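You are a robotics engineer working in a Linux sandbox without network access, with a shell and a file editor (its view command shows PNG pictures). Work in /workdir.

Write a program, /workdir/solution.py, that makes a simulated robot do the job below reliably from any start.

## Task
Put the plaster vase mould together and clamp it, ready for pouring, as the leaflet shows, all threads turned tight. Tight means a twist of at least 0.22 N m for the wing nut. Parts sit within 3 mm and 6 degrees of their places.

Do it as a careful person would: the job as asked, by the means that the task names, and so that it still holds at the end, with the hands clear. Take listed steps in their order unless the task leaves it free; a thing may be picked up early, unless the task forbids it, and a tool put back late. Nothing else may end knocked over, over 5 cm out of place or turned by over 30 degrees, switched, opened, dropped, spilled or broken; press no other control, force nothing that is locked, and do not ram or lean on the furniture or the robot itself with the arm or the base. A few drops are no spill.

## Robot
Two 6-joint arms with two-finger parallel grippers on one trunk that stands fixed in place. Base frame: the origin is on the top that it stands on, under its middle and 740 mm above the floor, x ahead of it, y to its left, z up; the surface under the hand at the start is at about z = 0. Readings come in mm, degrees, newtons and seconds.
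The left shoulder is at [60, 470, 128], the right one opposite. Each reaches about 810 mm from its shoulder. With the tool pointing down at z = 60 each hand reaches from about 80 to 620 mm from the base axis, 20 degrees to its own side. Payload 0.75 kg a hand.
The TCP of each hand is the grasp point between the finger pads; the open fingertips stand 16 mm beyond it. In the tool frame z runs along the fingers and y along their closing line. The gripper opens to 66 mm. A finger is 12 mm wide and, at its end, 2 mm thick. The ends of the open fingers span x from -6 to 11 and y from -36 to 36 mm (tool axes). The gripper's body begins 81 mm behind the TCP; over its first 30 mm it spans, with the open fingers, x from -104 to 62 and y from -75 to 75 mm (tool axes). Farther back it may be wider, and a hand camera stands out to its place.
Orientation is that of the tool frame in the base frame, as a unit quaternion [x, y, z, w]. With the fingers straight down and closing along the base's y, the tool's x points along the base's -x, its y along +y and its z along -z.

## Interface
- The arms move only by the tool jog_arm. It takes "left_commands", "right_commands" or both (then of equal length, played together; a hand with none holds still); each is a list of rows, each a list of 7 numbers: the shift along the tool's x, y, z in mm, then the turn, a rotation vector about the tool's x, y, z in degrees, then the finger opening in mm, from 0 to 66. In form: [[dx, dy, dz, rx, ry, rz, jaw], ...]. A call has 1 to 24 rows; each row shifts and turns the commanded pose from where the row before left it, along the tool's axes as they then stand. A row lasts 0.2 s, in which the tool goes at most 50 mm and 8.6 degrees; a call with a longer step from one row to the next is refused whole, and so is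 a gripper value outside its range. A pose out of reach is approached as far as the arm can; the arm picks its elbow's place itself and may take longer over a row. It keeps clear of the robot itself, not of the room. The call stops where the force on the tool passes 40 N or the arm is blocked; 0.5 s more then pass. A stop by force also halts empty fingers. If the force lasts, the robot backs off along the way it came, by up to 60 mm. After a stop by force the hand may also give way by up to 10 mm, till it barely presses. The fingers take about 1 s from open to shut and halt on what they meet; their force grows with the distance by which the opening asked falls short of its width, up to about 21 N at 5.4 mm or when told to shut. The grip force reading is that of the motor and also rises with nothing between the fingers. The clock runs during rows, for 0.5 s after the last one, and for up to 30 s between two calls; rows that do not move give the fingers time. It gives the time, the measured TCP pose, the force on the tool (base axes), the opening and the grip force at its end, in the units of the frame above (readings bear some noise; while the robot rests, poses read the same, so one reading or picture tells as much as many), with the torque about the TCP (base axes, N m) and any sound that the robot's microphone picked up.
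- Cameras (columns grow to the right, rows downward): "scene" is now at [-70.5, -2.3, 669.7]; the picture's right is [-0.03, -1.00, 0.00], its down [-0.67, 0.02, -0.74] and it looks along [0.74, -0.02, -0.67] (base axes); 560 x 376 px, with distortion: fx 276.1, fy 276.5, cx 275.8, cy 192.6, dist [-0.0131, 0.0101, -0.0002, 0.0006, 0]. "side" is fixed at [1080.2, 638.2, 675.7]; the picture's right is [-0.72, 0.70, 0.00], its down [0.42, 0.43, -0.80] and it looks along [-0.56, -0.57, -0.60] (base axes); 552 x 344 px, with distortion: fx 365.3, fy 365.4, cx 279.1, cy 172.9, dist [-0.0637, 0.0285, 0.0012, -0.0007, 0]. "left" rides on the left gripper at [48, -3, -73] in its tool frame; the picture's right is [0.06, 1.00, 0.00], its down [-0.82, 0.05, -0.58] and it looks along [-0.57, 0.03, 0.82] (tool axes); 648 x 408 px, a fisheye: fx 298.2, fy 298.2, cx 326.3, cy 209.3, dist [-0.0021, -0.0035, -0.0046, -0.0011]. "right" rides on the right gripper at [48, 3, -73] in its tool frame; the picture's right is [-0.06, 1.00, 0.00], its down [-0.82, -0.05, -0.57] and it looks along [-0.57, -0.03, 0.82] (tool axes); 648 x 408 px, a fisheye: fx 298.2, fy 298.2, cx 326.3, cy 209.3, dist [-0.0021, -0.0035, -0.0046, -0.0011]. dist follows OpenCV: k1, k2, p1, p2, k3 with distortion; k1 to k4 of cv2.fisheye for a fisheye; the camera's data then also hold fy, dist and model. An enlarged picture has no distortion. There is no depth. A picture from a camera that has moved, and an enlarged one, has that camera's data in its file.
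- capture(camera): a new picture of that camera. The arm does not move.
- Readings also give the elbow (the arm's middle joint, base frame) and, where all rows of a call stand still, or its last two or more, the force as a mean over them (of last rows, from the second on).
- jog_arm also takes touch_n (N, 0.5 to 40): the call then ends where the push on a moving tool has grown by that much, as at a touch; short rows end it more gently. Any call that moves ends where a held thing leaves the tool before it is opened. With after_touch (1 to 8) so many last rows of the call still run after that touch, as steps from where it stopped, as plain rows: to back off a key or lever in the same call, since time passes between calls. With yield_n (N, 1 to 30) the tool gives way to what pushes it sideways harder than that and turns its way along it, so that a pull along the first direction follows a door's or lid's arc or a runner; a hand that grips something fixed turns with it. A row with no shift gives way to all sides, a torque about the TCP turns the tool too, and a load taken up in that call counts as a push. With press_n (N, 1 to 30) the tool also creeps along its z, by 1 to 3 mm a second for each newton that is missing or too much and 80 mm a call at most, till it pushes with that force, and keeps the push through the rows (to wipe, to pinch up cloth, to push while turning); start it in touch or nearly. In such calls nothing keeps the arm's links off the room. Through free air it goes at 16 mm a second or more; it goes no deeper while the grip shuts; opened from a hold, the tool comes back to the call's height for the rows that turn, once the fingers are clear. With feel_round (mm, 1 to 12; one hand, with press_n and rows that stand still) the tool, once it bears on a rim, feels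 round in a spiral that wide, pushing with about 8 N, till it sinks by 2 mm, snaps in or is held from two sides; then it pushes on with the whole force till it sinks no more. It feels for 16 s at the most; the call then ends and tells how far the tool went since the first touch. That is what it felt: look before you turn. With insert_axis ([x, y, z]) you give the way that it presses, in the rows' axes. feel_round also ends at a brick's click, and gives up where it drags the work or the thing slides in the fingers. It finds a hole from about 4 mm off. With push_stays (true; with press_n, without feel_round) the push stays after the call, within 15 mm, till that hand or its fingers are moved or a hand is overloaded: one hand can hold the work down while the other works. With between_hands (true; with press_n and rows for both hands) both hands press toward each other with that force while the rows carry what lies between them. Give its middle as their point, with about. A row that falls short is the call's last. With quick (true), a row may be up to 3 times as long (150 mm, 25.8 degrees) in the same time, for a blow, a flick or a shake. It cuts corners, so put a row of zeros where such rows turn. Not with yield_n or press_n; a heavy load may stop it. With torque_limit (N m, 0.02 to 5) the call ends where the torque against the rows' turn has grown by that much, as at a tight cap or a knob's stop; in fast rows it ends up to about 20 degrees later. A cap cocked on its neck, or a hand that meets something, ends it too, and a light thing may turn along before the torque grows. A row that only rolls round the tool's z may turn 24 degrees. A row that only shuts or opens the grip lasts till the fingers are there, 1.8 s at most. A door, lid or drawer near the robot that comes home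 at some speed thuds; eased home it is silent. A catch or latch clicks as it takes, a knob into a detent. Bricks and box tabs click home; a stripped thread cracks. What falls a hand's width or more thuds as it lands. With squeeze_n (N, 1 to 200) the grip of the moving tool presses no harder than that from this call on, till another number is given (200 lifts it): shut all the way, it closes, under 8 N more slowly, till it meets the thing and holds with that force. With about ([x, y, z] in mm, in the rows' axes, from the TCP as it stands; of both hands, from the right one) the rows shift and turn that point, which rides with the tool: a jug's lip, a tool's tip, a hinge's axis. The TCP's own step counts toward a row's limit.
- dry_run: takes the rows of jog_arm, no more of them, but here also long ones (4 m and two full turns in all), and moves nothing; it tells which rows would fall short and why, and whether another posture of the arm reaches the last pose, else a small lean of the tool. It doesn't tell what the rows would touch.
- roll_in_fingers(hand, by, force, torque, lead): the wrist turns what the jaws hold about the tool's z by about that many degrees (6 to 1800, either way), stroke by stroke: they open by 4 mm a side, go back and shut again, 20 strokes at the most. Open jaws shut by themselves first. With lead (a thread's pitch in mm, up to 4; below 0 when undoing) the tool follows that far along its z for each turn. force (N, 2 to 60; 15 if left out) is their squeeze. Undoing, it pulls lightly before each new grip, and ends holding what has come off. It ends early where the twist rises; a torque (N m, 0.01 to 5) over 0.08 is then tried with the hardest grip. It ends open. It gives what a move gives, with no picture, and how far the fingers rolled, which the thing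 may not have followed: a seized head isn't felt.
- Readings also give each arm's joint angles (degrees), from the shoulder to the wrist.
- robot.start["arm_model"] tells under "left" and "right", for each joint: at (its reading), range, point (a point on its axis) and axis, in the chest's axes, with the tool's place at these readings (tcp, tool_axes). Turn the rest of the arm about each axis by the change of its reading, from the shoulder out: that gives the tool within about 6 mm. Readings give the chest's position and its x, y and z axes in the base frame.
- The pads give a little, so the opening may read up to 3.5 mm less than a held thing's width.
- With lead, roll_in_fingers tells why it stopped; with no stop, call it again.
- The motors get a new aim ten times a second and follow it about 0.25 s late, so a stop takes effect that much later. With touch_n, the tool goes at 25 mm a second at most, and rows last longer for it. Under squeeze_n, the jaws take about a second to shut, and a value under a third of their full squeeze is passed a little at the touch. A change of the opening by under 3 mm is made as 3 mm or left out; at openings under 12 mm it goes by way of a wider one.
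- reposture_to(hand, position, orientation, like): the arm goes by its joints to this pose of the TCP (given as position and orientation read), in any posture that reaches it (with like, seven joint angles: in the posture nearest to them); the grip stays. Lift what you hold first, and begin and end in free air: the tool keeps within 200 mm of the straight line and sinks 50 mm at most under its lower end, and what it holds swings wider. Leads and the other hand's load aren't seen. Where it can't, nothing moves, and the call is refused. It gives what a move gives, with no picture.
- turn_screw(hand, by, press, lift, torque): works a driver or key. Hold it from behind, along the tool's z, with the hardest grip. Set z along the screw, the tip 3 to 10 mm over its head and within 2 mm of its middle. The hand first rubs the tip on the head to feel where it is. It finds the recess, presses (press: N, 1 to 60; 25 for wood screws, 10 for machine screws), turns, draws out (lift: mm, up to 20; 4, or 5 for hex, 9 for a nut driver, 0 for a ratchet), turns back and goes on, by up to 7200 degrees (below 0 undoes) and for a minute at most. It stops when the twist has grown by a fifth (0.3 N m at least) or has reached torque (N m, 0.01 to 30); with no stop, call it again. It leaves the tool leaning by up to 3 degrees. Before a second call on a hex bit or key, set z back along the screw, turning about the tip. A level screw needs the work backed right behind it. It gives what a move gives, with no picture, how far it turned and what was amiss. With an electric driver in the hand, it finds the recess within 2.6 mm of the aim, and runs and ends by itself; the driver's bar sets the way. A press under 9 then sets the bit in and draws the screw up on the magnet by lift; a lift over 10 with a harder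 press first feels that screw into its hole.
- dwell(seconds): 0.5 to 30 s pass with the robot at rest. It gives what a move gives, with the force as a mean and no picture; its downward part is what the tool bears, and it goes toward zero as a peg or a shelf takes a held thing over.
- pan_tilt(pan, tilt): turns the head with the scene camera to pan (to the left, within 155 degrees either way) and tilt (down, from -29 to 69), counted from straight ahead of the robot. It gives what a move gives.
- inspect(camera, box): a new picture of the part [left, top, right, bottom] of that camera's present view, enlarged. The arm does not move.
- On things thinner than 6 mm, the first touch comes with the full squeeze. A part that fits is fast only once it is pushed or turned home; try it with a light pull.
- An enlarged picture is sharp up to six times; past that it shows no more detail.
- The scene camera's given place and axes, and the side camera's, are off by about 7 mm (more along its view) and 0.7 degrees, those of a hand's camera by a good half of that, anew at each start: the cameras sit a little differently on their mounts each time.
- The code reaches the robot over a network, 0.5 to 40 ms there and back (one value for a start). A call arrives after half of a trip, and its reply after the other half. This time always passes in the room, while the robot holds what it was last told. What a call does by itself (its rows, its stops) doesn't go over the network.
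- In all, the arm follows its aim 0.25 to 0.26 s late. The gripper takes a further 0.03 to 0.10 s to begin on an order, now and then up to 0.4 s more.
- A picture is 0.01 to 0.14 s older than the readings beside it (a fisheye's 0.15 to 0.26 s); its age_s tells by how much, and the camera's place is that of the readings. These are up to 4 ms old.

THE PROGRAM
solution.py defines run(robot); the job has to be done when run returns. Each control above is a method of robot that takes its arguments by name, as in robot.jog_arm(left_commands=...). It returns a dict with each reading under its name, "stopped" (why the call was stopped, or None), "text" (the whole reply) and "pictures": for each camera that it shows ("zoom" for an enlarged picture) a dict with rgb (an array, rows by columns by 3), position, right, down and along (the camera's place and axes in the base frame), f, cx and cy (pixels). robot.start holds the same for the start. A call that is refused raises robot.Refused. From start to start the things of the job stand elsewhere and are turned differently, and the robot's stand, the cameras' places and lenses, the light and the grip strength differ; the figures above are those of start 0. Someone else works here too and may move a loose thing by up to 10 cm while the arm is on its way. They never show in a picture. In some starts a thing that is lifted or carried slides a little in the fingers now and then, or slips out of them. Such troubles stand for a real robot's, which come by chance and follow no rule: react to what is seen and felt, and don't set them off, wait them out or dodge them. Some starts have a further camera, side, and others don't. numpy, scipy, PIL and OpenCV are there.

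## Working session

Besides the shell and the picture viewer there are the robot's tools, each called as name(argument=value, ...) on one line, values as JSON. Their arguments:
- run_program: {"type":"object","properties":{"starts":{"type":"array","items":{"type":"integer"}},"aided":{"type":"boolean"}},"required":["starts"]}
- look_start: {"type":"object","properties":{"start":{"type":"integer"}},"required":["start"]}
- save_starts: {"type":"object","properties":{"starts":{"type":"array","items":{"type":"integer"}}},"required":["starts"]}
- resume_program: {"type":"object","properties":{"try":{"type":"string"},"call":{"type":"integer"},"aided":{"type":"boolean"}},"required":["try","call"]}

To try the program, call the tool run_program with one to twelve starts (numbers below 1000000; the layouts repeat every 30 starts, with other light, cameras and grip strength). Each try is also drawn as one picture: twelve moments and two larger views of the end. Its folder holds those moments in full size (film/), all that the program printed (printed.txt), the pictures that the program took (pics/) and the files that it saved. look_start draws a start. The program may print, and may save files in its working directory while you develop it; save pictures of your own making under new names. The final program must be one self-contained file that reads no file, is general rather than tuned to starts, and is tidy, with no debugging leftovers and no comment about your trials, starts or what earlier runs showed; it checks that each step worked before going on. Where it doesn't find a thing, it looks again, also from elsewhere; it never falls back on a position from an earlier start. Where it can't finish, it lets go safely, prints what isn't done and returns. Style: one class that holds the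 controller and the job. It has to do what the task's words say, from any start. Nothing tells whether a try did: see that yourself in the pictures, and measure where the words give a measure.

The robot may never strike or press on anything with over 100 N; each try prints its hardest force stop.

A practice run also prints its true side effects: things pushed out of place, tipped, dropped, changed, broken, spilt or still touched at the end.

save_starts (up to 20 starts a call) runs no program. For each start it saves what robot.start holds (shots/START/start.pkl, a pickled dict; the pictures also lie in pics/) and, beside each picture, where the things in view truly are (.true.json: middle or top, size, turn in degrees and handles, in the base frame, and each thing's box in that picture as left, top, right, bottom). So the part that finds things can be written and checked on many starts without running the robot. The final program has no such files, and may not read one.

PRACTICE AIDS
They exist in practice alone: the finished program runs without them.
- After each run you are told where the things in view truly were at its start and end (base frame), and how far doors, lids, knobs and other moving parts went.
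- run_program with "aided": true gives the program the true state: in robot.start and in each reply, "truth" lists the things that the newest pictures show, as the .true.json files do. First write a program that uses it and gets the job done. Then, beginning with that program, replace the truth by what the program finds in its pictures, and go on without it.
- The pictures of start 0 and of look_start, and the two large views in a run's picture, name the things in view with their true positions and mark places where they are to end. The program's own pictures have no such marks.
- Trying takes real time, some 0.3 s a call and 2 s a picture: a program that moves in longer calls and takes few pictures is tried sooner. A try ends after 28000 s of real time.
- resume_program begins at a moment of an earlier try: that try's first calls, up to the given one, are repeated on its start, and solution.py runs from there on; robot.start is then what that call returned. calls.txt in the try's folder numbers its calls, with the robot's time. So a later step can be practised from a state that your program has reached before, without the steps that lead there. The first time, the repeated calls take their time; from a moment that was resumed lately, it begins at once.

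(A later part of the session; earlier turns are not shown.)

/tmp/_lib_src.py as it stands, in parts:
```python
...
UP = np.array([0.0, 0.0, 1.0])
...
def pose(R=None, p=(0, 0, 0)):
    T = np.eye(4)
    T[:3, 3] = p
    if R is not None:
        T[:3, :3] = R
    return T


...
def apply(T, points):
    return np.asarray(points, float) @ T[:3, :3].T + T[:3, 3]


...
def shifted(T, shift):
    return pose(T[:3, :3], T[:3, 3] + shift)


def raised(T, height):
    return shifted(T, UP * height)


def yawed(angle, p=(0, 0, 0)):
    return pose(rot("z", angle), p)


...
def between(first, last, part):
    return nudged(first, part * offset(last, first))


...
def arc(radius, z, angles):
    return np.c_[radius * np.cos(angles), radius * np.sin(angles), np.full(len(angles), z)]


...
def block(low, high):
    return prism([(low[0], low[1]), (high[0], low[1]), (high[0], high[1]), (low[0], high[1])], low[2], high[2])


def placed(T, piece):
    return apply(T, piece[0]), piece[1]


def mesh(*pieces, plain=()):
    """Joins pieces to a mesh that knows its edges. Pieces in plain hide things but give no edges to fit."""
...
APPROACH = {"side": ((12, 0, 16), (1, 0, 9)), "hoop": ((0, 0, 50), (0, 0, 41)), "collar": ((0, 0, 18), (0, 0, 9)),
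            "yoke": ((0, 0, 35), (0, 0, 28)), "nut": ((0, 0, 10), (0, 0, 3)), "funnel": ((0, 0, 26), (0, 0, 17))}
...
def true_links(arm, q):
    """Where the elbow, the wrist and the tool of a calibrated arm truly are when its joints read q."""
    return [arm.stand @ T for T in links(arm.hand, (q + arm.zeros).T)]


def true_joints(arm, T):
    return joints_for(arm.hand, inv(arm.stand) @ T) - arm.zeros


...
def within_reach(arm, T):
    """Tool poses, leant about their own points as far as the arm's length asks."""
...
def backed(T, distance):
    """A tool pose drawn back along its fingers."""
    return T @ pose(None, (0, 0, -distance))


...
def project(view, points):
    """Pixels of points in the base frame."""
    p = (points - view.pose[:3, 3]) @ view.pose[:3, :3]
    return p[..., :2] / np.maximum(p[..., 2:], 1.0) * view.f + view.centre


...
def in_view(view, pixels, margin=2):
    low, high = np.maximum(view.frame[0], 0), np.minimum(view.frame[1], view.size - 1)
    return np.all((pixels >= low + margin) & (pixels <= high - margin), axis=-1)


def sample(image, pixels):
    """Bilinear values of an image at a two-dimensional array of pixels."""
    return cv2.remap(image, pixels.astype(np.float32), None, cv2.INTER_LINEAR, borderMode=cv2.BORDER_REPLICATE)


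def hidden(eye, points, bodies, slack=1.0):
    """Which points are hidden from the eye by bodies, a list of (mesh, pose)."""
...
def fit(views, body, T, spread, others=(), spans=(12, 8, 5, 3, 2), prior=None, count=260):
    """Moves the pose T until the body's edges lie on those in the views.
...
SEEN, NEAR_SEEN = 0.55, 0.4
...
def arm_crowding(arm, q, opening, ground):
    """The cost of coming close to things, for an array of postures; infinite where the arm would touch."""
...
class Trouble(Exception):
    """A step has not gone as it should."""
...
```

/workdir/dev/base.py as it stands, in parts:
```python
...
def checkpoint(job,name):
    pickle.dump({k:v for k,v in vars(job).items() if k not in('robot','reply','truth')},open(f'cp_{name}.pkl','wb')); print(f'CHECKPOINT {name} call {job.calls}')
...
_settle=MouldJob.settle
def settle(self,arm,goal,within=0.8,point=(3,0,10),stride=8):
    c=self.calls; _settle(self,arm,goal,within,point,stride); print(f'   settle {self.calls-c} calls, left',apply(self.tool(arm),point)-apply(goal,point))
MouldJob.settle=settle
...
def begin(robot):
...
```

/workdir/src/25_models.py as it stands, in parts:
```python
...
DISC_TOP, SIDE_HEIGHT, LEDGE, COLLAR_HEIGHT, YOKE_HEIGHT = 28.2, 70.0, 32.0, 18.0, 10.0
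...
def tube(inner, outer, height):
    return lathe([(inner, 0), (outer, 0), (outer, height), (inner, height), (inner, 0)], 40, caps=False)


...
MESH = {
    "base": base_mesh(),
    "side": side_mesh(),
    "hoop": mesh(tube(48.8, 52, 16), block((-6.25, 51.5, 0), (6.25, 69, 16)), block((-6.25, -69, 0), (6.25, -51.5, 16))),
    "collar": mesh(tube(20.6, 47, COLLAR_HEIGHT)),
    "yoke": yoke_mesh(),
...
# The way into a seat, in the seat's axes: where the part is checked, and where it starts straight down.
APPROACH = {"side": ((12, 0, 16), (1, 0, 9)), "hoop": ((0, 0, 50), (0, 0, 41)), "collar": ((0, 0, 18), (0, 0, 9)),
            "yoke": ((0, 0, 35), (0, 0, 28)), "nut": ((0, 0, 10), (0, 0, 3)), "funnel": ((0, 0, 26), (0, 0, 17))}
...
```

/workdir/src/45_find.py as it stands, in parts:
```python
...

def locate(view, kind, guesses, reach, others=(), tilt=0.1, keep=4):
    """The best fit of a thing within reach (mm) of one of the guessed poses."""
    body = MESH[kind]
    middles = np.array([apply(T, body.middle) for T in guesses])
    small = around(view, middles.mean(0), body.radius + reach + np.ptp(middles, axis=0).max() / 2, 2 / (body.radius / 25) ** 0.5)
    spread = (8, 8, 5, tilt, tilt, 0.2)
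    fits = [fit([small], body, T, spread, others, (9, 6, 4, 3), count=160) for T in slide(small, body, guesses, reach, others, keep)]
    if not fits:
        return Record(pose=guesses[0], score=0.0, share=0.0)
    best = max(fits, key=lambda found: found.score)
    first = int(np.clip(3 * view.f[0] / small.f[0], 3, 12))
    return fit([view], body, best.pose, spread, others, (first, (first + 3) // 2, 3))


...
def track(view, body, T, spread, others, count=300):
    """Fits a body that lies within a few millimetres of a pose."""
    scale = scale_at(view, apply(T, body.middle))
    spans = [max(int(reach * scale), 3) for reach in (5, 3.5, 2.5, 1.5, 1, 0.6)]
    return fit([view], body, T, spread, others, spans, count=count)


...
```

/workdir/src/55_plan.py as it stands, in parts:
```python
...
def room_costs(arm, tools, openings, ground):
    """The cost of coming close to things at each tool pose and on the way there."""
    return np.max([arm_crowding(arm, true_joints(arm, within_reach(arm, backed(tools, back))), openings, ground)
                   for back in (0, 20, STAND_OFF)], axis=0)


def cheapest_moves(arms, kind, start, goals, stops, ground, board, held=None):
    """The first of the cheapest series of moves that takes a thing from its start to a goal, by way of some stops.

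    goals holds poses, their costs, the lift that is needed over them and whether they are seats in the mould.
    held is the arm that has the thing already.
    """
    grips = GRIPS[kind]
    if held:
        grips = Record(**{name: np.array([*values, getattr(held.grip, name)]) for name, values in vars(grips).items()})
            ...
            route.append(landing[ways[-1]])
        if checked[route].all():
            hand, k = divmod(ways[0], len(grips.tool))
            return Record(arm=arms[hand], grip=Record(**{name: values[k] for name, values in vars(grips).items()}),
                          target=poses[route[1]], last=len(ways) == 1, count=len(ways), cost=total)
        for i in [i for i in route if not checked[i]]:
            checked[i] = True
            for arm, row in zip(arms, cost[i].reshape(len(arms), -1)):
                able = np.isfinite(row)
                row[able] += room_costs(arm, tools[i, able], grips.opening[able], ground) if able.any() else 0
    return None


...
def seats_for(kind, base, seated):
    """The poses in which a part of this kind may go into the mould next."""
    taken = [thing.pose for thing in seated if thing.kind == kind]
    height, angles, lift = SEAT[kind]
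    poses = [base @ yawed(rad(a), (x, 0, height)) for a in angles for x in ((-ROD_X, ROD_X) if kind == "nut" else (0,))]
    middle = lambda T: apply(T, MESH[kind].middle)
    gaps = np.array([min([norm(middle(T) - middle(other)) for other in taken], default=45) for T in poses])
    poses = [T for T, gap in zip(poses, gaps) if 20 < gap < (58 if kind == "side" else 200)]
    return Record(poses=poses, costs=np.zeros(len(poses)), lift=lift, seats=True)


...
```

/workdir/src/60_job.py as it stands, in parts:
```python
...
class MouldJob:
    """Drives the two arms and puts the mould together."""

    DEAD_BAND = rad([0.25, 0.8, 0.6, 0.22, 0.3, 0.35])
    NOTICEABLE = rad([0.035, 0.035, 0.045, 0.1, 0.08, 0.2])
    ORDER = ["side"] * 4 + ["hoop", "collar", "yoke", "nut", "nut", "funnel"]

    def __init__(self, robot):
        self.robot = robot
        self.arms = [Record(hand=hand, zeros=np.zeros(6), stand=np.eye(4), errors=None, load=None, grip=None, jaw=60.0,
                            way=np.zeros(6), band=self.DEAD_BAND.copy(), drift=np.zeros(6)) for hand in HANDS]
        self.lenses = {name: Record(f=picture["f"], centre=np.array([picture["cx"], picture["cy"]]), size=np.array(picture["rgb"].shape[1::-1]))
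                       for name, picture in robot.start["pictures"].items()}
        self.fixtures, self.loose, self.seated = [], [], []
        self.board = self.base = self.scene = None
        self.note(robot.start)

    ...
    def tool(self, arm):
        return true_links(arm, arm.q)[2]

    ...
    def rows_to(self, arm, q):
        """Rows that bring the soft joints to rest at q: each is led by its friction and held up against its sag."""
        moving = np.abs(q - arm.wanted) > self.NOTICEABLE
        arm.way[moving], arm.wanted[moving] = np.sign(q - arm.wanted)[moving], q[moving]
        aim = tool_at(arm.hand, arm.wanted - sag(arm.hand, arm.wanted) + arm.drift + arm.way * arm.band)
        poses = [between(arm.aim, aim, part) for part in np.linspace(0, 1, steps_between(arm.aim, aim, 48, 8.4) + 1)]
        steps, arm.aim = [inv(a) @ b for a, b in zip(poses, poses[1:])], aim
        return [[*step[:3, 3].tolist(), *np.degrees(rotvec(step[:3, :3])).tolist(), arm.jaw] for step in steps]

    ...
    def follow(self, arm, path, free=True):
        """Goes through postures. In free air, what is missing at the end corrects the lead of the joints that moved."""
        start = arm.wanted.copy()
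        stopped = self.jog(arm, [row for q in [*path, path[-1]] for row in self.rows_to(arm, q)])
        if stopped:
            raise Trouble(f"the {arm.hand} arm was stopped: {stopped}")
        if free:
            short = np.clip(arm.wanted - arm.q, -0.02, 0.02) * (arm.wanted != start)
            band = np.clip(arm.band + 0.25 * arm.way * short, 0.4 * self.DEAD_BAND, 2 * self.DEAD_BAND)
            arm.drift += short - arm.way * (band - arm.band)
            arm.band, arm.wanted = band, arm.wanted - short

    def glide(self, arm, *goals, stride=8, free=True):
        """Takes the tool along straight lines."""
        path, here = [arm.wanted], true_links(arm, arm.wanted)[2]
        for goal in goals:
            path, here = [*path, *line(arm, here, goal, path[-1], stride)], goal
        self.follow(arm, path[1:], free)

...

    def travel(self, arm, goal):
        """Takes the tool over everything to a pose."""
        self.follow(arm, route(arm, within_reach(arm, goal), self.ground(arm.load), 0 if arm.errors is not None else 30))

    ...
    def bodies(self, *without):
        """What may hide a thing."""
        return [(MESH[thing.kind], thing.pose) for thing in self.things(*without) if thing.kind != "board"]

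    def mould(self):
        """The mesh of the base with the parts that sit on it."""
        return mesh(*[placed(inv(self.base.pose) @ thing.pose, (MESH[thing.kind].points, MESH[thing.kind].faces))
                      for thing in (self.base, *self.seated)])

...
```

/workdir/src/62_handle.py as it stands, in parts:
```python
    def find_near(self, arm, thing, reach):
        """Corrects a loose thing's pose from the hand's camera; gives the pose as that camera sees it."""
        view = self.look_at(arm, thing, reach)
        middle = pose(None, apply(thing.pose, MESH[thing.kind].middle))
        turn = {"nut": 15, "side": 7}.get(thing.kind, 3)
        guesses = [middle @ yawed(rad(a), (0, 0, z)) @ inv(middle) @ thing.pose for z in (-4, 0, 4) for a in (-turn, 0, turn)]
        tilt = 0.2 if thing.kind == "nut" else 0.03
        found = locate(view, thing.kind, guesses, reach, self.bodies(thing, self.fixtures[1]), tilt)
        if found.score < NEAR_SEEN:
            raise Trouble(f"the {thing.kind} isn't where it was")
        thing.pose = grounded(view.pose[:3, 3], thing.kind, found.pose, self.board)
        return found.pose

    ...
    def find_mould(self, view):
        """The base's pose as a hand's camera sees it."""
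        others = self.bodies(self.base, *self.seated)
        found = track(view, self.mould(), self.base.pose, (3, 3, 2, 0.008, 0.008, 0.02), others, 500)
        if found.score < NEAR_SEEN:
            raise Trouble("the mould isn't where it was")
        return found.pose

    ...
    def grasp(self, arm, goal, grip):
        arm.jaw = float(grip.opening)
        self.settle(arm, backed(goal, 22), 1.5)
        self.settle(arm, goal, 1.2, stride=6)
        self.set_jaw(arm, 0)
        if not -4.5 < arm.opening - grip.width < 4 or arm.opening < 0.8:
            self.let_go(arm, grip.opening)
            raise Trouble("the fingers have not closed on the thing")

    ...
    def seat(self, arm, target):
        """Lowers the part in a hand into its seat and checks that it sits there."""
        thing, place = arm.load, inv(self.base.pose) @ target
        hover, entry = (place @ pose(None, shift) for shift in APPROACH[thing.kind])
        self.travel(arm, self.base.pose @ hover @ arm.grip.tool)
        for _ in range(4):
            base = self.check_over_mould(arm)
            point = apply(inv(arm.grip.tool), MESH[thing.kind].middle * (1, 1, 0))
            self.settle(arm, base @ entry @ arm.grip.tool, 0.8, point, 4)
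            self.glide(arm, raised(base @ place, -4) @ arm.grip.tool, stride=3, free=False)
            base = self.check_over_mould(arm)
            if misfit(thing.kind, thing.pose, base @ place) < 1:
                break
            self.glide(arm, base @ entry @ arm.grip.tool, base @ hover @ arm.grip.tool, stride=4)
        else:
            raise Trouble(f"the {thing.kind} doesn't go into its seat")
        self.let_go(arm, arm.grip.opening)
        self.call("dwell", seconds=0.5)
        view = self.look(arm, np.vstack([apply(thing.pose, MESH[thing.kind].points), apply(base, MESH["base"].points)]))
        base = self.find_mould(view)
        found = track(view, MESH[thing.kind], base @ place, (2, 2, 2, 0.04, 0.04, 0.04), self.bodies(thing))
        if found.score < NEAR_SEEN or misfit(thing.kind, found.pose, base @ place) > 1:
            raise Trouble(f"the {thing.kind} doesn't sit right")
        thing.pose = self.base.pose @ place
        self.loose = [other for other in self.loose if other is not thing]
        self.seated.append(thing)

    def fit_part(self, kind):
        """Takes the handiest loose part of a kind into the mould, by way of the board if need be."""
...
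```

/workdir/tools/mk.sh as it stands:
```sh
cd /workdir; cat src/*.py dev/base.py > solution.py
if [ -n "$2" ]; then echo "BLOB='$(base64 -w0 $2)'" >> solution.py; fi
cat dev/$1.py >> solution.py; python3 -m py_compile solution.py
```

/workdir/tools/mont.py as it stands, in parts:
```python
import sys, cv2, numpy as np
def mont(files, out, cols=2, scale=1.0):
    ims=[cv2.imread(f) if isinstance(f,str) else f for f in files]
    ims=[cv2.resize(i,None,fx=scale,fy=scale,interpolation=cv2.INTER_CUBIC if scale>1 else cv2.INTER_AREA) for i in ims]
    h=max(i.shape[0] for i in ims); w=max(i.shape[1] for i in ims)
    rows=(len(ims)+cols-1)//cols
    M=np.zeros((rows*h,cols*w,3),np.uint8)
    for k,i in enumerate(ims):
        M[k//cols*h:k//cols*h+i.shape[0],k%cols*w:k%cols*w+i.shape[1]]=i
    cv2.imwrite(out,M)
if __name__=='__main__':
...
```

View /workdir/view/a.png

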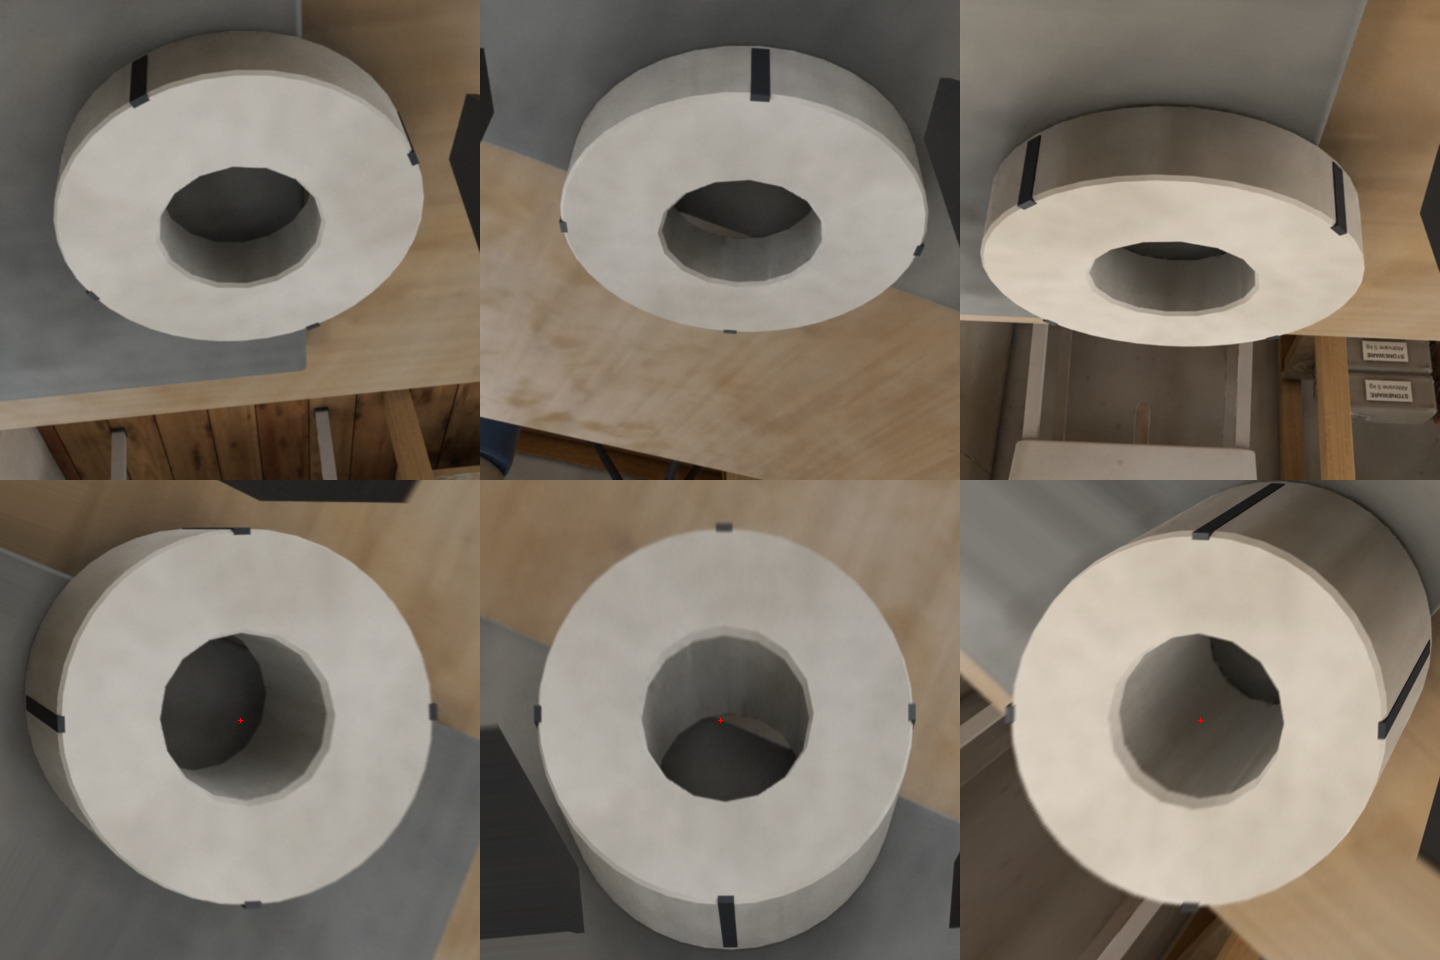

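```bash
cd /workdir && python3 - <<'E'
import re
def sub(f,a,b,n=1):
    s=open(f).read(); assert s.count(a)>=1,(f,a); open(f,'w').write(s.replace(a,b)) 
sub('src/25_models.py','''    "collar": mesh(tube(20.6, 47, COLLAR_HEIGHT)),''','''    "collar": mesh(tube(20.6, 47, COLLAR_HEIGHT), *[placed(yawed(rad(a)), block((47, -2, 0), (48.8, 2, COLLAR_HEIGHT))) for a in range(0, 360, 90)]),''')
sub('src/45_find.py','''def locate(view, kind''','''def by_its_marks(view, T, others):
    """A collar's pose, turned so that its four dark marks lie where the view shows them."""
    angles = rad(np.arange(-45, 315, 1.5))
    points = apply(T, [arc(radius, z, angles) for radius, z in ((48.8, 4), (48.8, 9), (48.8, 14), (47.9, COLLAR_HEIGHT))])
    pixels, wall = project(view, points), mesh(tube(20.6, 47, COLLAR_HEIGHT))
    shown = in_view(view, pixels) & ~hidden(view.pose[:3, 3], points.reshape(-1, 3), [(wall, T), *others, *view.blockers]).reshape(4, -1)
    bright = np.log(np.maximum(sample(view.rgb, pixels).mean(2), 0) + 10)
    dip = np.maximum(np.minimum(np.roll(bright, 4, 1), np.roll(bright, -4, 1)) - bright, 0) * shown
    dip = sum(np.roll(dip.reshape(-1, 60).sum(0), k) for k in (-1, 0, 1))
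    return T @ yawed(angles[dip.argmax()])


def locate(view, kind''')
sub('src/45_find.py','''    first = int(np.clip(3 *''','''    if kind == "collar":
        best.pose = by_its_marks(view, best.pose, others)
    first = int(np.clip(3 *''')
sub('src/60_job.py','DEAD_BAND = rad([0.25, 0.8, 0.6, 0.22, 0.3, 0.35])','DEAD_BAND = rad([0.32, 0.7, 0.45, 0.14, 0.15, 0.36])')
sub('src/60_job.py','way=np.zeros(6), band=self.DEAD_BAND.copy(), drift','way=np.zeros(6), drift')
sub('src/60_job.py','arm.way * arm.band)','arm.way * self.DEAD_BAND)')
sub('src/60_job.py','''            band = np.clip(arm.band + 0.25 * arm.way * short, 0.4 * self.DEAD_BAND, 2 * self.DEAD_BAND)
            arm.drift += short - arm.way * (band - arm.band)
            arm.band, arm.wanted = band, arm.wanted - short
''','''            arm.drift, arm.wanted = arm.drift + 0.5 * short, arm.wanted - short
''')
s=open('src/60_job.py').read()
a=s.index('    def settle('); b=s.index('    def travel(')
s=s[:a]+'''    def settle(self, arm, goal, within=1.0, point=(3, 0, 10)):
        """Comes to a pose in stages, each of which corrects the one before, till a point of the tool is there."""
        first = true_links(arm, arm.wanted)[2]
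        for part in (0.5, 0.8, 1, 1, 1, 1, 1):
            self.glide(arm, between(first, goal, part), stride=6)
            if part == 1 and norm((apply(self.tool(arm), point) - apply(goal, point)) * (1, 1, 0.5)) < within:
                break

    def press(self, arm, goal, depth, sway):
        """Lowers the tool to a pose and leans on it; a swaying part finds its seat."""
        circles = [(sway * np.sin(part * np.pi) * np.array([np.cos(angle), np.sin(angle), 0]) - UP * depth * min(0.4 + part, 1))
                   for part, angle in zip(np.linspace(0, 1, 17), np.arange(17) * np.pi / 3)]
        self.glide(arm, *[shifted(goal, shift) for shift in circles], stride=3.5, free=False)

'''+s[b:]
open('src/60_job.py','w').write(s)
sub('src/62_handle.py','''        others = self.bodies(self.base, *self.seated)
        found = track(view, self.mould(), self.base.pose, (3, 3, 2, 0.008, 0.008, 0.02), others, 500)
''','''        found = track(view, MESH["base"], self.base.pose, (3, 3, 2, 0.008, 0.008, 0.02), self.bodies(self.base), 600)
''')
sub('src/62_handle.py','''        self.settle(arm, backed(goal, 22), 1.5)
        self.settle(arm, goal, 1.2, stride=6)
''','''        self.settle(arm, backed(goal, 20), 2.5)
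        self.settle(arm, goal, 1.5)
''')
sub('src/62_handle.py','''            self.settle(arm, base @ entry @ arm.grip.tool, 0.8, point, 4)
            self.glide(arm, raised(base @ place, -4) @ arm.grip.tool, stride=3, free=False)
''','''            self.settle(arm, base @ entry @ arm.grip.tool, 0.9, point)
            self.press(arm, base @ place @ arm.grip.tool, 7, 1.5)
''')
sub('src/25_models.py','"side": ((12, 0, 16), (1, 0, 9))','"side": ((10, 0, 18), (2, 0, 8))')
sub('dev/base.py','''def settle(self,arm,goal,within=0.8,point=(3,0,10),stride=8):
    c=self.calls; _settle(self,arm,goal,within,point,stride); print(''','''def settle(self,arm,goal,within=1,point=(3,0,10)):
    c=self.calls; _settle(self,arm,goal,within,point)
    if within<1.2 or self.calls-c>5: print(''')
E
cat > dev/t6.py <<'E'
def run(robot):
    job=begin(robot)
    for k in range(len(job.seated),7):
        job.fit_part(job.ORDER[k]); checkpoint(job,k)
E
sh tools/mk.sh t6 runs/028_start7/cp_cal.pkl
```

```text
(no output)
```

resume_program(try="028_start7", call=63, aided=true)

```text
start 7: the program crashed; ended at 429 s after 229 calls; force stops 0; side effects: mould side is still touched; picture: runs/030_start7/film.png
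truly, at the start (base frame, mm): mould base middle [401.0, 14.0, 81.0], turned -105.0 degrees; plaster mould side middle [359.0, -247.0, 50.0], turned -55.0 degrees; plaster mould side middle [479.0, -173.0, 50.0], turned -109.0 degrees; plaster mould side middle [389.0, -329.0, 50.0], turned -71.0 degrees; plaster mould side middle [479.0, -323.0, 50.0], turned -36.0 degrees; mould hoop middle [555.0, 256.0, 20.0], turned -93.0 degrees; plaster mould collar middle [596.0, 449.0, 21.0], turned -44.0 degrees; wooden yoke middle [327.0, 328.0, 29.0], turned 91.0 degrees; slip funnel middle [410.0, 404.0, 41.0], turned 91.0 degrees; wing nut middle [637.0, 42.0, 8.0], turned 132.0 degrees; wing nut middle [399.0, 182.0, 21.0], turned -173.0 degrees; vase mould leaflet middle [161.0, 85.0, 133.0], turned 92.0 degrees; mould ware board middle [458.0, 60.0, 16.0], turned 91.0 degrees
truly, at the end (base frame, mm): mould base middle [401.0, 14.0, 81.0], turned -105.0 degrees; plaster mould side middle [411.0, 55.0, 93.0], turned 76.0 degrees; plaster mould side middle [393.0, -19.0, 78.0], turned -105.0 degrees; plaster mould side middle [433.0, 5.0, 78.0], turned -15.0 degrees; plaster mould side middle [368.0, 23.0, 78.0], turned 167.0 degrees; mould hoop middle [555.0, 256.0, 20.0], turned -93.0 degrees; plaster mould collar middle [596.0, 449.0, 21.0], turned -44.0 degrees; wooden yoke middle [327.0, 328.0, 29.0], turned 91.0 degrees; slip funnel middle [410.0, 404.0, 41.0], turned 91.0 degrees; wing nut middle [637.0, 42.0, 8.0], turned 131.0 degrees; wing nut middle [396.0, 182.0, 20.0], turned -173.0 degrees; mould ware board middle [458.0, 60.0, 16.0], turned 91.0 degrees; vase mould leaflet middle [161.0, 85.0, 133.0], turned 92.0 degrees
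 to [ 305.7 -304.6   12. ] 0.3s
   v25 side score 0.82 share 0.67 moved [-0.  0.  0.  0.  0. -0.]
   v26 side score 0.76 share 0.77 moved [-0.5 -0.6  0.5 -0.1 -0.   0.4]
   closed 25.1 32.5
   v27 side score 0.81 share 0.68 moved [-0.3 -0.1  0.6  0.2  1.   0.5]
   plan side right cost 5.4 n1 lean 30/31 w25 at [28.8 19.3 71.1] to [412.6  11.3  40.2] 0.0s
   v28 side score 0.85 share 0.54 moved [-0.2 -0.1  0.1 -0.   0.  -0. ]
   v28 base score 0.76 share 0.17 moved [-0.   0.1  0.3  0.1  0.   0.2]
   settle 7 calls, left [ 0.7 -0.3  1.1]
   v29 side score 0.87 share 0.49 moved [ 0.1 -0.   0.  -0.  -0.1 -0. ]
   v29 base score 0.74 share 0.19 moved [-0.5  0.   0.2  0.1  0.1 -0. ]
   misfit 4.95 [ 4.  -3.6  9.9 -1.1 -1.6  0.1]
   v30 side score 0.86 share 0.54 moved [ 0.2  0.1 -0.  -0.   0.   0.2]
   v30 base score 0.72 share 0.18 moved [-0.1  0.4  0.4  0.1  0.1  0.1]
   settle 7 calls, left [ 1.2 -0.   1.2]
   v31 side score 0.87 share 0.50 moved [ 0.1 -0.  -0.  -0.  -0.   0. ]
   v31 base score 0.76 share 0.18 moved [-0.3  0.   0.3  0.1  0.   0.1]
   misfit 4.89 [ 4.1 -3.   9.8 -0.7 -2.1  0.1]
   v32 side score 0.87 share 0.53 moved [ 0. -0.  0.  0. -0. -0.]
   v32 base score 0.71 share 0.19 moved [-0.4  0.1  0.2  0.1  0.   0.1]
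   settle 7 calls, left [0.3 0.6 1.9]
   v33 side score 0.86 share 0.50 moved [ 0.1  0.   0.  -0.   0.   0.1]
   v33 base score 0.79 share 0.17 moved [-0.2  0.1  0.5  0.1  0.   0.1]
   misfit 4.82 [ 4.6 -3.3  9.6 -0.9 -1.8  0. ]
   v34 side score 0.86 share 0.52 moved [-0.1 -0.  -0.   0.  -0.1 -0.2]
   v34 base score 0.71 share 0.19 moved [-0.2  0.1  0.6  0.1  0.   0.2]
   settle 7 calls, left [ 1.  -0.1  1.4]
   v35 side score 0.86 share 0.49 moved [ 0. -0.  0. -0. -0. -0.]
   v35 base score 0.72 share 0.17 moved [-0.1 -0.1  0.4  0.1  0.   0.1]
   misfit 4.95 [ 5.4 -3.4  9.9 -1.2 -2.2  0.1]
Traceback (most recent call last):
  File "solution.py", line 1619, in run
    job.fit_part(job.ORDER[k]); checkpoint(job,k)
    ~~~~~~~~~~~~^^^^^^^^^^^^^^
  File "solution.py", line 1529, in fit_part
    return self.seat(arm, move.target)
           ~~~~~~~~~^^^^^^^^^^^^^^^^^^
  File "solution.py", line 1503, in seat
    raise Trouble(f"the {thing.kind} doesn't go into its seat")
<run_path>.Trouble: the side doesn't go into its seat
```

```bash
cd /workdir && cat runs/030_start7/printed.txt | cut -c1-150 | head -62; python3 tools/mont.py view/a.png 3 0.7 runs/030_start7/v028.jpg runs/030_start7/v029.jpg runs/030_start7/v031.jpg
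```

```text
   v1 side score 0.58 share 0.63 moved [0.4 2.3 1.7 0.8 0.6 0.2]
   closed 25.7 32.1
   v2 side score 0.75 share 0.63 moved [ 0.7 -1.  -0.3 -1.2  0.6 -0.2]
   plan side right cost 0.7 n1 lean 15/14 w26 at [31.7 13.1 70.3] to [412.6  11.3  40.2] 0.0s
   v3 side score 0.75 share 0.63 moved [-0.1  0.3 -0.   0.2  0.   0.1]
   v3 base score 0.86 share 0.43 moved [ 0.3  0.1  0.3  0.1  0.1 -0.1]
   settle 4 calls, left [0.7 0.4 0.4]
   v4 side score 0.76 share 0.63 moved [-0.1  0.5 -0.   0.3  0.1  0.2]
   v4 base score 0.84 share 0.45 moved [ 0.1  0.6  0.5 -0.   0.   0.1]
   misfit 0.34 [ 0.5 -0.7  0.3 -0.9 -0.2  0.2]
   v5 base score 0.78 share 0.56 moved [ 0.3  0.8  0.6  0.2  0.1 -0.1]
   v5 side score 0.77 share 0.63 moved [-0.3  0.  -0.6 -0.3  0.6  0.3]
   misfit 0.20 [-0.  -0.1 -0.3  0.4 -0.5  0.3]
CHECKPOINT 0 call 92
   v6 side score 0.68 share 0.75 moved [-0.6  1.1  0.6 -0.1  0.3  0.3]
   closed 25.7 31.5
   v7 side score 0.66 share 0.75 moved [-1.4 -0.1 -0.2  0.9 -0.2  1.5]
   plan side right cost 6.0 n1 lean 14/15 w25 at [29.  18.4 72.2] to [412.6  11.3  40.2] 0.0s
   v8 side score 0.79 share 0.83 moved [ 0.1  0.  -0.   0.  -0.  -0.2]
   v8 base score 0.72 share 0.46 moved [-0.1  0.3 -0.1  0.2  0.2 -0.1]
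   settle 3 calls, left [0.3 0.1 0.1]
   v9 side score 0.74 share 0.83 moved [-1.9 -0.4 -0.  -0.3  2.  -0.9]
   v9 base score 0.74 share 0.48 moved [-0.3  0.3  0.4  0.1  0.1  0. ]
   misfit 0.47 [-0.3  1.1  0.4 -1.1 -0.2 -0.1]
   v10 base score 0.81 share 0.51 moved [-0.3  0.5  0.5  0.1  0.2  0. ]
   v10 side score 0.70 share 0.86 moved [ 0.4 -0.6 -0.4 -0.3  0.2 -0.6]
   misfit 0.15 [ 0.3  0.2 -0.2 -0.1 -0.3 -0.6]
CHECKPOINT 1 call 120
   v11 side score 0.73 share 0.75 moved [ 0.9  1.7  0.9 -0.1 -0.  -0. ]
   closed 25.1 31.7
   v12 side score 0.77 share 0.62 moved [ 1.3  0.5  1.4  1.1  0.2 -2.5]
   plan side right cost 3.5 n1 lean 15/15 w25 at [ 30.2 -17.   70.7] to [412.6  11.3  40.2] 0.0s
   v13 side score 0.84 share 0.49 moved [-0.  -0.  -0.1 -0.1  0.1 -0.1]
   v13 base score 0.77 share 0.14 moved [-0.5 -0.1 -0.3  0.1  0.  -0.3]
   settle 7 calls, left [ 2.6 -2.7  1.8]
   v14 side score 0.86 share 0.36 moved [-2.7 -0.8  1.5 -0.6  2.5  2.3]
   v14 base score 0.79 share 0.15 moved [ 0.   0.1  0.4  0.  -0.  -0. ]
   misfit 2.78 [-0.5  4.9  5.6  0.3  1.   2.8]
   v15 side score 0.83 share 0.45 moved [ 0.1  1.2  0.8  1.  -0.3 -0.5]
   v15 base score 0.88 share 0.11 moved [-0.   0.7  0.1  0.   0.  -0.1]
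   settle 7 calls, left [-0.2  1.2  2. ]
   v16 side score 0.86 share 0.38 moved [ 0.2  0.  -0.1 -0.  -0.1  0.1]
   v16 base score 0.75 share 0.18 moved [ 0.  -0.2  0.2 -0.   0.   0. ]
   misfit 4.75 [ 1.5  5.9  9.5  1.7 -1.   0.3]
   v17 side score 0.86 share 0.47 moved [-0.1  0.1  0.2  0.1 -0.  -0. ]
   v17 base score 0.79 share 0.14 moved [ 0.3 -0.1  0.2  0.  -0.  -0. ]
   settle 7 calls, left [-3.1  2.9  2.6]
   v18 side score 0.82 share 0.34 moved [-1.  -1.3 -0.4 -1.4  1.4  0.5]
   v18 base score 0.76 share 0.20 moved [-0.3 -0.   0.2 -0.1  0.1  0. ]
   misfit 0.73 [ 0.5  1.8  0.9 -0.7  0.4  0.8]
   v19 base score 0.73 share 0.29 moved [ 0.  -0.2  0.1  0.   0.2  0. ]
   v19 side score 0.70 share 0.56 moved [-0.2 -0.1 -0.1 -0.2 -0.1 -0.2]
   misfit 0.11 [-0.2 -0.1 -0.  -0.2 -0.1 -0.2]
CHECKPOINT 2 call 178
   v20 side score 0.64 share 0.72 moved [ 1.1  0.8  0.9 -0.1  0.2  0. ]
   closed 25.1 32.5
   v21 side score 0.65 share 0.68 moved [-0.8 -1.1  0.6  1.1  0.1  2. ]
   v21 side score 0.65 share 0.69 moved [-0.1  0.1  3.2  1.   0.1  2. ]
   v21 side score 0.53 share 0.68 moved [ 0.7  2.9 -1.3  4.9 -0.9  1. ]
   v21 side score 0.64 share 0.71 moved [-3.9 -7.6  0.7 -5.1  2.7  2.4]
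   v21 side score 0.63 share 0.68 moved [0.4 1.4 5.7 0.9 0.3 2. ]
   v21 side score 0.28 share 0.65 moved [-0.3 -0.7 -2.3  2.7 -0.4  0.8]
```

View /workdir/view/a.png

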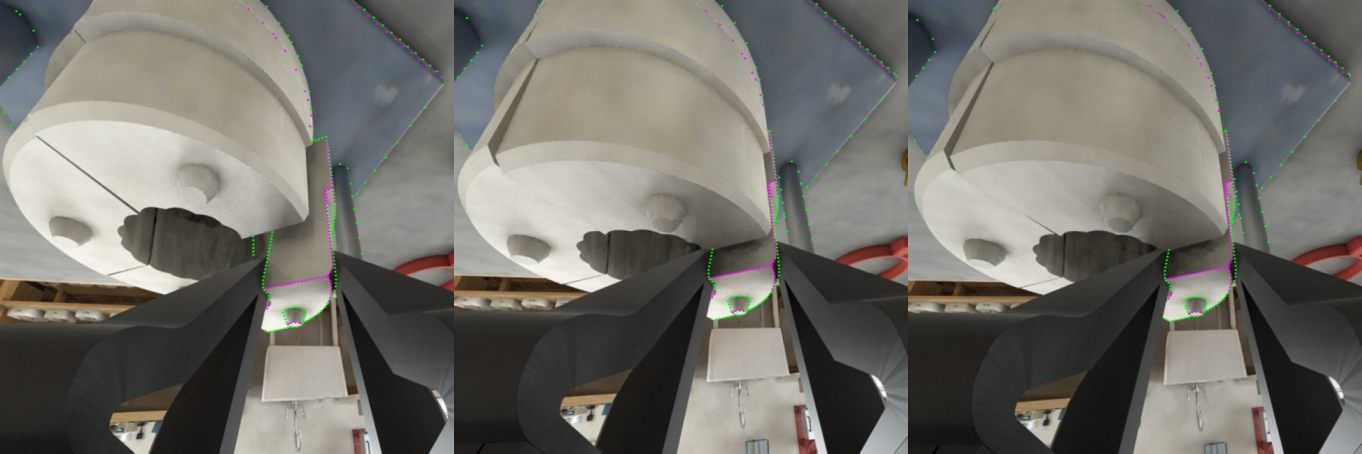

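```bash
cd /workdir && cat > tools/ed.py <<'E'
def sub(f,a,b):
    f='/workdir/'+f; s=open(f).read(); assert s.count(a)==1,(f,a,s.count(a)); open(f,'w').write(s.replace(a,b))
def cut(f,a,b,new):
    "replaces from the text a up to (not including) the text b"
    f='/workdir/'+f; s=open(f).read(); assert s.count(a)==1,(f,a,s.count(a)); i=s.index(a); j=s.index(b,i+1) if b else len(s); open(f,'w').write(s[:i]+new+s[j:])
E
cat dev/test_plan.py tools/tp.sh; PYTHONPATH=tools python3 - <<'E'
from ed import *
sub('src/55_plan.py','''def cheapest_moves(''','''def seating_costs(arm, kind, seat, tools, widths, ground):
    """The cost of coming close to things with shut fingers on the way into a seat; infinite where they would graze."""
    cost = np.max([arm_crowding(arm, true_joints(arm, within_reach(arm, pose(None, seat[:3, :3] @ shift) @ tools)), widths, ground)
                   for shift in (*APPROACH[kind], (0, 0, 0))], axis=0)
    return np.where(cost < 4, 1.5 * cost, np.inf)


def cheapest_moves(''')
sub('src/55_plan.py','''                able = np.isfinite(row)
                row[able] += room_costs(arm, tools[i, able], grips.opening[able], ground) if able.any() else 0
''','''                if (able := np.isfinite(row)).any():
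                    row[able] += room_costs(arm, tools[i, able], grips.opening[able], ground)
                    if goals.seats and ends.start <= i < ends.stop:
                        row[able] += seating_costs(arm, kind, poses[i], tools[i, able], grips.width[able], ground)
''')
sub('src/55_plan.py','''    poses = [base @ yawed(rad(a), (x, 0, height))''','''    if kind == "side" and len(taken) == 2:
        angles = (0, 180)  # next to a rod the fingers need the room that the fourth side would take
    poses = [base @ yawed(rad(a), (x, 0, height))''')
sub('src/62_handle.py','''        if found.score < NEAR_SEEN:
            raise Trouble("the mould isn't where it was")
        return found.pose
''','''        whole = fit([view], self.mould(), found.pose, spread, self.bodies(self.base, *self.seated), (8, 5, 3), self.base.pose, 600)
        if max(found.score * min(found.share / 0.08, 1), whole.score) < NEAR_SEEN:
            raise Trouble("the mould isn't where it was")
        return whole.pose
''')
sub('src/62_handle.py','''        found = track(view, MESH["base"], self.base.pose, (3, 3, 2, 0.008, 0.008, 0.02), self''','''        spread = (3, 3, 2, 0.008, 0.008, 0.02)
        found = track(view, MESH["base"], self.base.pose, spread, self''')
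E
ls runs/030_start7/*.pkl | grep cp_
```

```text
import sys,time,re; sys.path.insert(0,'/workdir/tools')
from lib import *
arms=[Record(hand=h,zeros=np.zeros(6),stand=np.eye(4)) for h in HANDS]
for s in map(int,sys.argv[1:]):
    cam,board,th=pickle.load(open(f'found/found{s}.pkl','rb')); t0=time.time()
    things=[Record(kind=k,pose=grounded(cam[:3,3],k,T,board) if k in COUNT else T) for k,T in [('board',board)]+th]
    base=[t for t in things if t.kind=='base'][0]; base.pose=yawed(yaw_of(base.pose),(*base.pose[:2,3],12))
    log=[]
    at=np.array([[*base.pose[:2,3],yaw_of(base.pose)]])
    if rod_strain(arms,at)[0]>8:
        oth=[t for t in things if t.kind not in('board','base')]
        d=plan_drag(arms,base.pose,board,oth)
        log.append(f'DRAG {[(int(r),round(np.degrees(w)),l) for r,w,l in d.pulls]}->({d.at[0]:.0f},{d.at[1]:.0f},{np.degrees(d.at[2]):.0f}) m{d.merit:.0f} {[t.kind for t,h in zip(oth,d.hits) if h]} {time.time()-t0:.0f}s')
        for t,h in zip(oth,d.hits):
            if h and t.kind in COUNT:
                g=terrain([o for o in things if o is not t]); P=free_places(t.kind,board,terrain([o for o in things if o is not t]+[Record(kind='base',pose=yawed(a[2],(*a[:2],12))) for a in d.trail]))
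                m=next_move(arms,t.kind,t.pose,Record(poses=P,costs=np.zeros(len(P)),lift=30,seats=False),g,board)
                log.append(f'clear {t.kind} {m and round(m.cost,1)}')
                if m: t.pose=m.target
        base.pose=yawed(d.at[2],(*d.at[:2],12))
    seated=[]
    for kind in ['side']*4+['hoop','collar','yoke','nut','nut','funnel']:
        goals=seats_for(kind,base.pose,seated); opts=[]
        for t in things:
            if t.kind==kind and not any(t is x for x in seated):
                g=terrain([o for o in things if o is not t]); m=next_move(arms,kind,t.pose,goals,g,board)
                if m: opts.append((m.cost,t,m,g))
        if not opts: log.append(f'FAIL {kind}'); continue
        c,t,m,g=min(opts,key=lambda o:o[0]); msg=f'{kind[:2]}{c:.0f}:'
        for _ in range(5):
            msg+=m.arm.hand[0].upper()+f'{np.degrees(np.pi-lean_of(t.pose@m.grip.tool)):.0f}/{np.degrees(np.pi-lean_of(m.target@m.grip.tool)):.0f}'+('s' if kind=='side' and m.grip.width<15 else '')
            t.pose=m.target
            if m.last: break
            m=next_move(arms,kind,t.pose,goals,g,board)
        if kind=='nut': t.pose=raised(t.pose,-15)
        seated.append(t); log.append(msg)
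    print(s,f"{time.time()-t0:.0f}s"," ".join(l for l in log if "-v" in sys.argv[0] or not re.match(r"..\d:",l)),flush=True)
export OMP_NUM_THREADS=1 OPENBLAS_NUM_THREADS=1; python3 dev/test_plan.py $(seq 0 14) > /tmp/o1 2>&1 & python3 dev/test_plan.py $(seq 15 29) > /tmp/o2 2>&1; wait; cat /tmp/o1 /tmp/o2 | cut -c1-330
runs/030_start7/cp_0.pkl
runs/030_start7/cp_1.pkl
runs/030_start7/cp_2.pkl
```

```bash
cd /workdir && sh tools/mk.sh t6 runs/030_start7/cp_1.pkl; sed -n '181,185p' runs/030_start7/calls.txt
```

```text
181 284.7 s inspect
182 286.2 s jog_arm
183 287.3 s jog_arm
184 288.4 s jog_arm
185 289.5 s jog_arm
```

resume_program(try="030_start7", call=120, aided=true)

```text
start 7: the program crashed; ended at 388 s after 147 calls; force stops 0; side effects: none; picture: runs/031_start7/film.png
truly, at the start (base frame, mm): mould base middle [401.0, 14.0, 81.0], turned -105.0 degrees; plaster mould side middle [359.0, -247.0, 50.0], turned -55.0 degrees; plaster mould side middle [479.0, -173.0, 50.0], turned -109.0 degrees; plaster mould side middle [389.0, -329.0, 50.0], turned -71.0 degrees; plaster mould side middle [479.0, -323.0, 50.0], turned -36.0 degrees; mould hoop middle [555.0, 256.0, 20.0], turned -93.0 degrees; plaster mould collar middle [596.0, 449.0, 21.0], turned -44.0 degrees; wooden yoke middle [327.0, 328.0, 29.0], turned 91.0 degrees; slip funnel middle [410.0, 404.0, 41.0], turned 91.0 degrees; wing nut middle [637.0, 42.0, 8.0], turned 132.0 degrees; wing nut middle [399.0, 182.0, 21.0], turned -173.0 degrees; vase mould leaflet middle [161.0, 85.0, 133.0], turned 92.0 degrees; mould ware board middle [458.0, 60.0, 16.0], turned 91.0 degrees
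truly, at the end (base frame, mm): mould base middle [401.0, 14.0, 81.0], turned -105.0 degrees; plaster mould side middle [321.0, 147.0, 50.0], turned 1.0 degrees; plaster mould side middle [392.0, -18.0, 78.0], turned -105.0 degrees; plaster mould side middle [389.0, -329.0, 50.0], turned -71.0 degrees; plaster mould side middle [369.0, 23.0, 78.0], turned 166.0 degrees; mould hoop middle [555.0, 256.0, 20.0], turned -93.0 degrees; plaster mould collar middle [596.0, 449.0, 21.0], turned -44.0 degrees; wooden yoke middle [327.0, 328.0, 29.0], turned 91.0 degrees; slip funnel middle [410.0, 404.0, 41.0], turned 91.0 degrees; wing nut middle [637.0, 42.0, 8.0], turned 131.0 degrees; wing nut middle [396.0, 182.0, 20.0], turned -173.0 degrees; vase mould leaflet middle [161.0, 85.0, 133.0], turned 92.0 degrees; mould ware board middle [458.0, 60.0, 16.0], turned 91.0 degrees
  5.9 -0.  -0.1  0. ]
   v11 side score 0.30 share 0.74 moved [-1.3  1.5  1.8  2.   2.9  2.1]
   v11 side score 0.32 share 0.64 moved [ 1.5 -2.3  2.7 -2.5 -0.7 -0.1]
   v11 side score 0.23 share 0.79 moved [0.6 1.6 2.3 2.4 1.8 2.5]
   v11 side score 0.30 share 0.69 moved [ 2.2 -1.7  2.1 -4.2 -1.4 -1.5]
   v11 side score 0.15 share 0.69 moved [0.  1.3 1.2 3.4 1.6 0.2]
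   v11 side score 0.15 share 0.71 moved [-0.9 -2.2  0.8 -2.4  2.5  0.1]
   plan side left cost 11.8 n2 lean 15/15 w26 at [31.8 13.  69.7] to [300.6 145.4  12. ] 0.2s
   v12 side score 0.61 share 0.68 moved [ 0.1  0.8 -0.   0.7 -0.1 -0. ]
   v12 side score 0.61 share 0.68 moved [-0.1  1.5  2.8  0.7 -0.1 -0. ]
   v12 side score 0.52 share 0.69 moved [-2.6  5.9  0.   5.7  2.4  0.1]
   v12 side score 0.45 share 0.64 moved [ 0.5 -1.4  0.5 -1.2 -0.5 -0.3]
   v12 side score 0.61 share 0.68 moved [-0.2  2.2  5.7  0.7 -0.1 -0. ]
   v12 side score 0.28 share 0.80 moved [0.  0.4 1.  2.  1.1 2.6]
   v12 side score 0.32 share 0.64 moved [ 0.8 -2.4  2.5 -1.5 -0.9 -0.1]
   v12 side score 0.16 share 0.75 moved [ 1.6 -0.2  0.6  0.5 -1.2  3.4]
   v12 side score 0.25 share 0.65 moved [ 1.4 -1.5  2.3 -3.1 -1.4 -1.5]
   v12 side score 0.10 share 0.70 moved [-0.8  1.1  0.6  2.9  0.3  0.6]
   v12 side score 0.12 share 0.70 moved [ 0.6 -0.2  0.  -1.8  0.1 -0.8]
   v13 side score 0.47 share 0.68 moved [ 0.  -1.1  0.9  0.2  0.2 -0.7]
   closed 26.0 31.7
   v14 side score 0.66 share 0.67 moved [ 0.1 -0.4  1.1 -0.6  0.6 -1. ]
   plan side left cost 11.8 n2 lean 15/15 w26 at [31.5 14.3 69.3] to [300.6 145.4  12. ] 0.2s
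   v15 side score 0.67 share 0.66 moved [-0.1  0.   0.  -0.   0.1 -0. ]
   v16 side score 0.52 share 0.66 moved [-0.   1.2  0.8  0.3  0.2 -0.7]
   closed 26.0 32.1
   v17 side score 0.65 share 0.64 moved [-0.8 -0.2  2.4 -1.   1.2 -1.8]
   plan side left cost 11.8 n2 lean 14/14 w26 at [31.6 14.2 68.5] to [300.6 145.4  12. ] 0.2s
   v18 side score 0.67 share 0.64 moved [-0.2 -0.5  0.1 -0.4  0.1  0. ]
Traceback (most recent call last):
  File "solution.py", line 1632, in run
    job.fit_part(job.ORDER[k]); checkpoint(job,k)
    ~~~~~~~~~~~~^^^^^^^^^^^^^^
  File "solution.py", line 1544, in fit_part
    raise Trouble(f"the {kind} doesn't come right")
<run_path>.Trouble: the side doesn't come right
```

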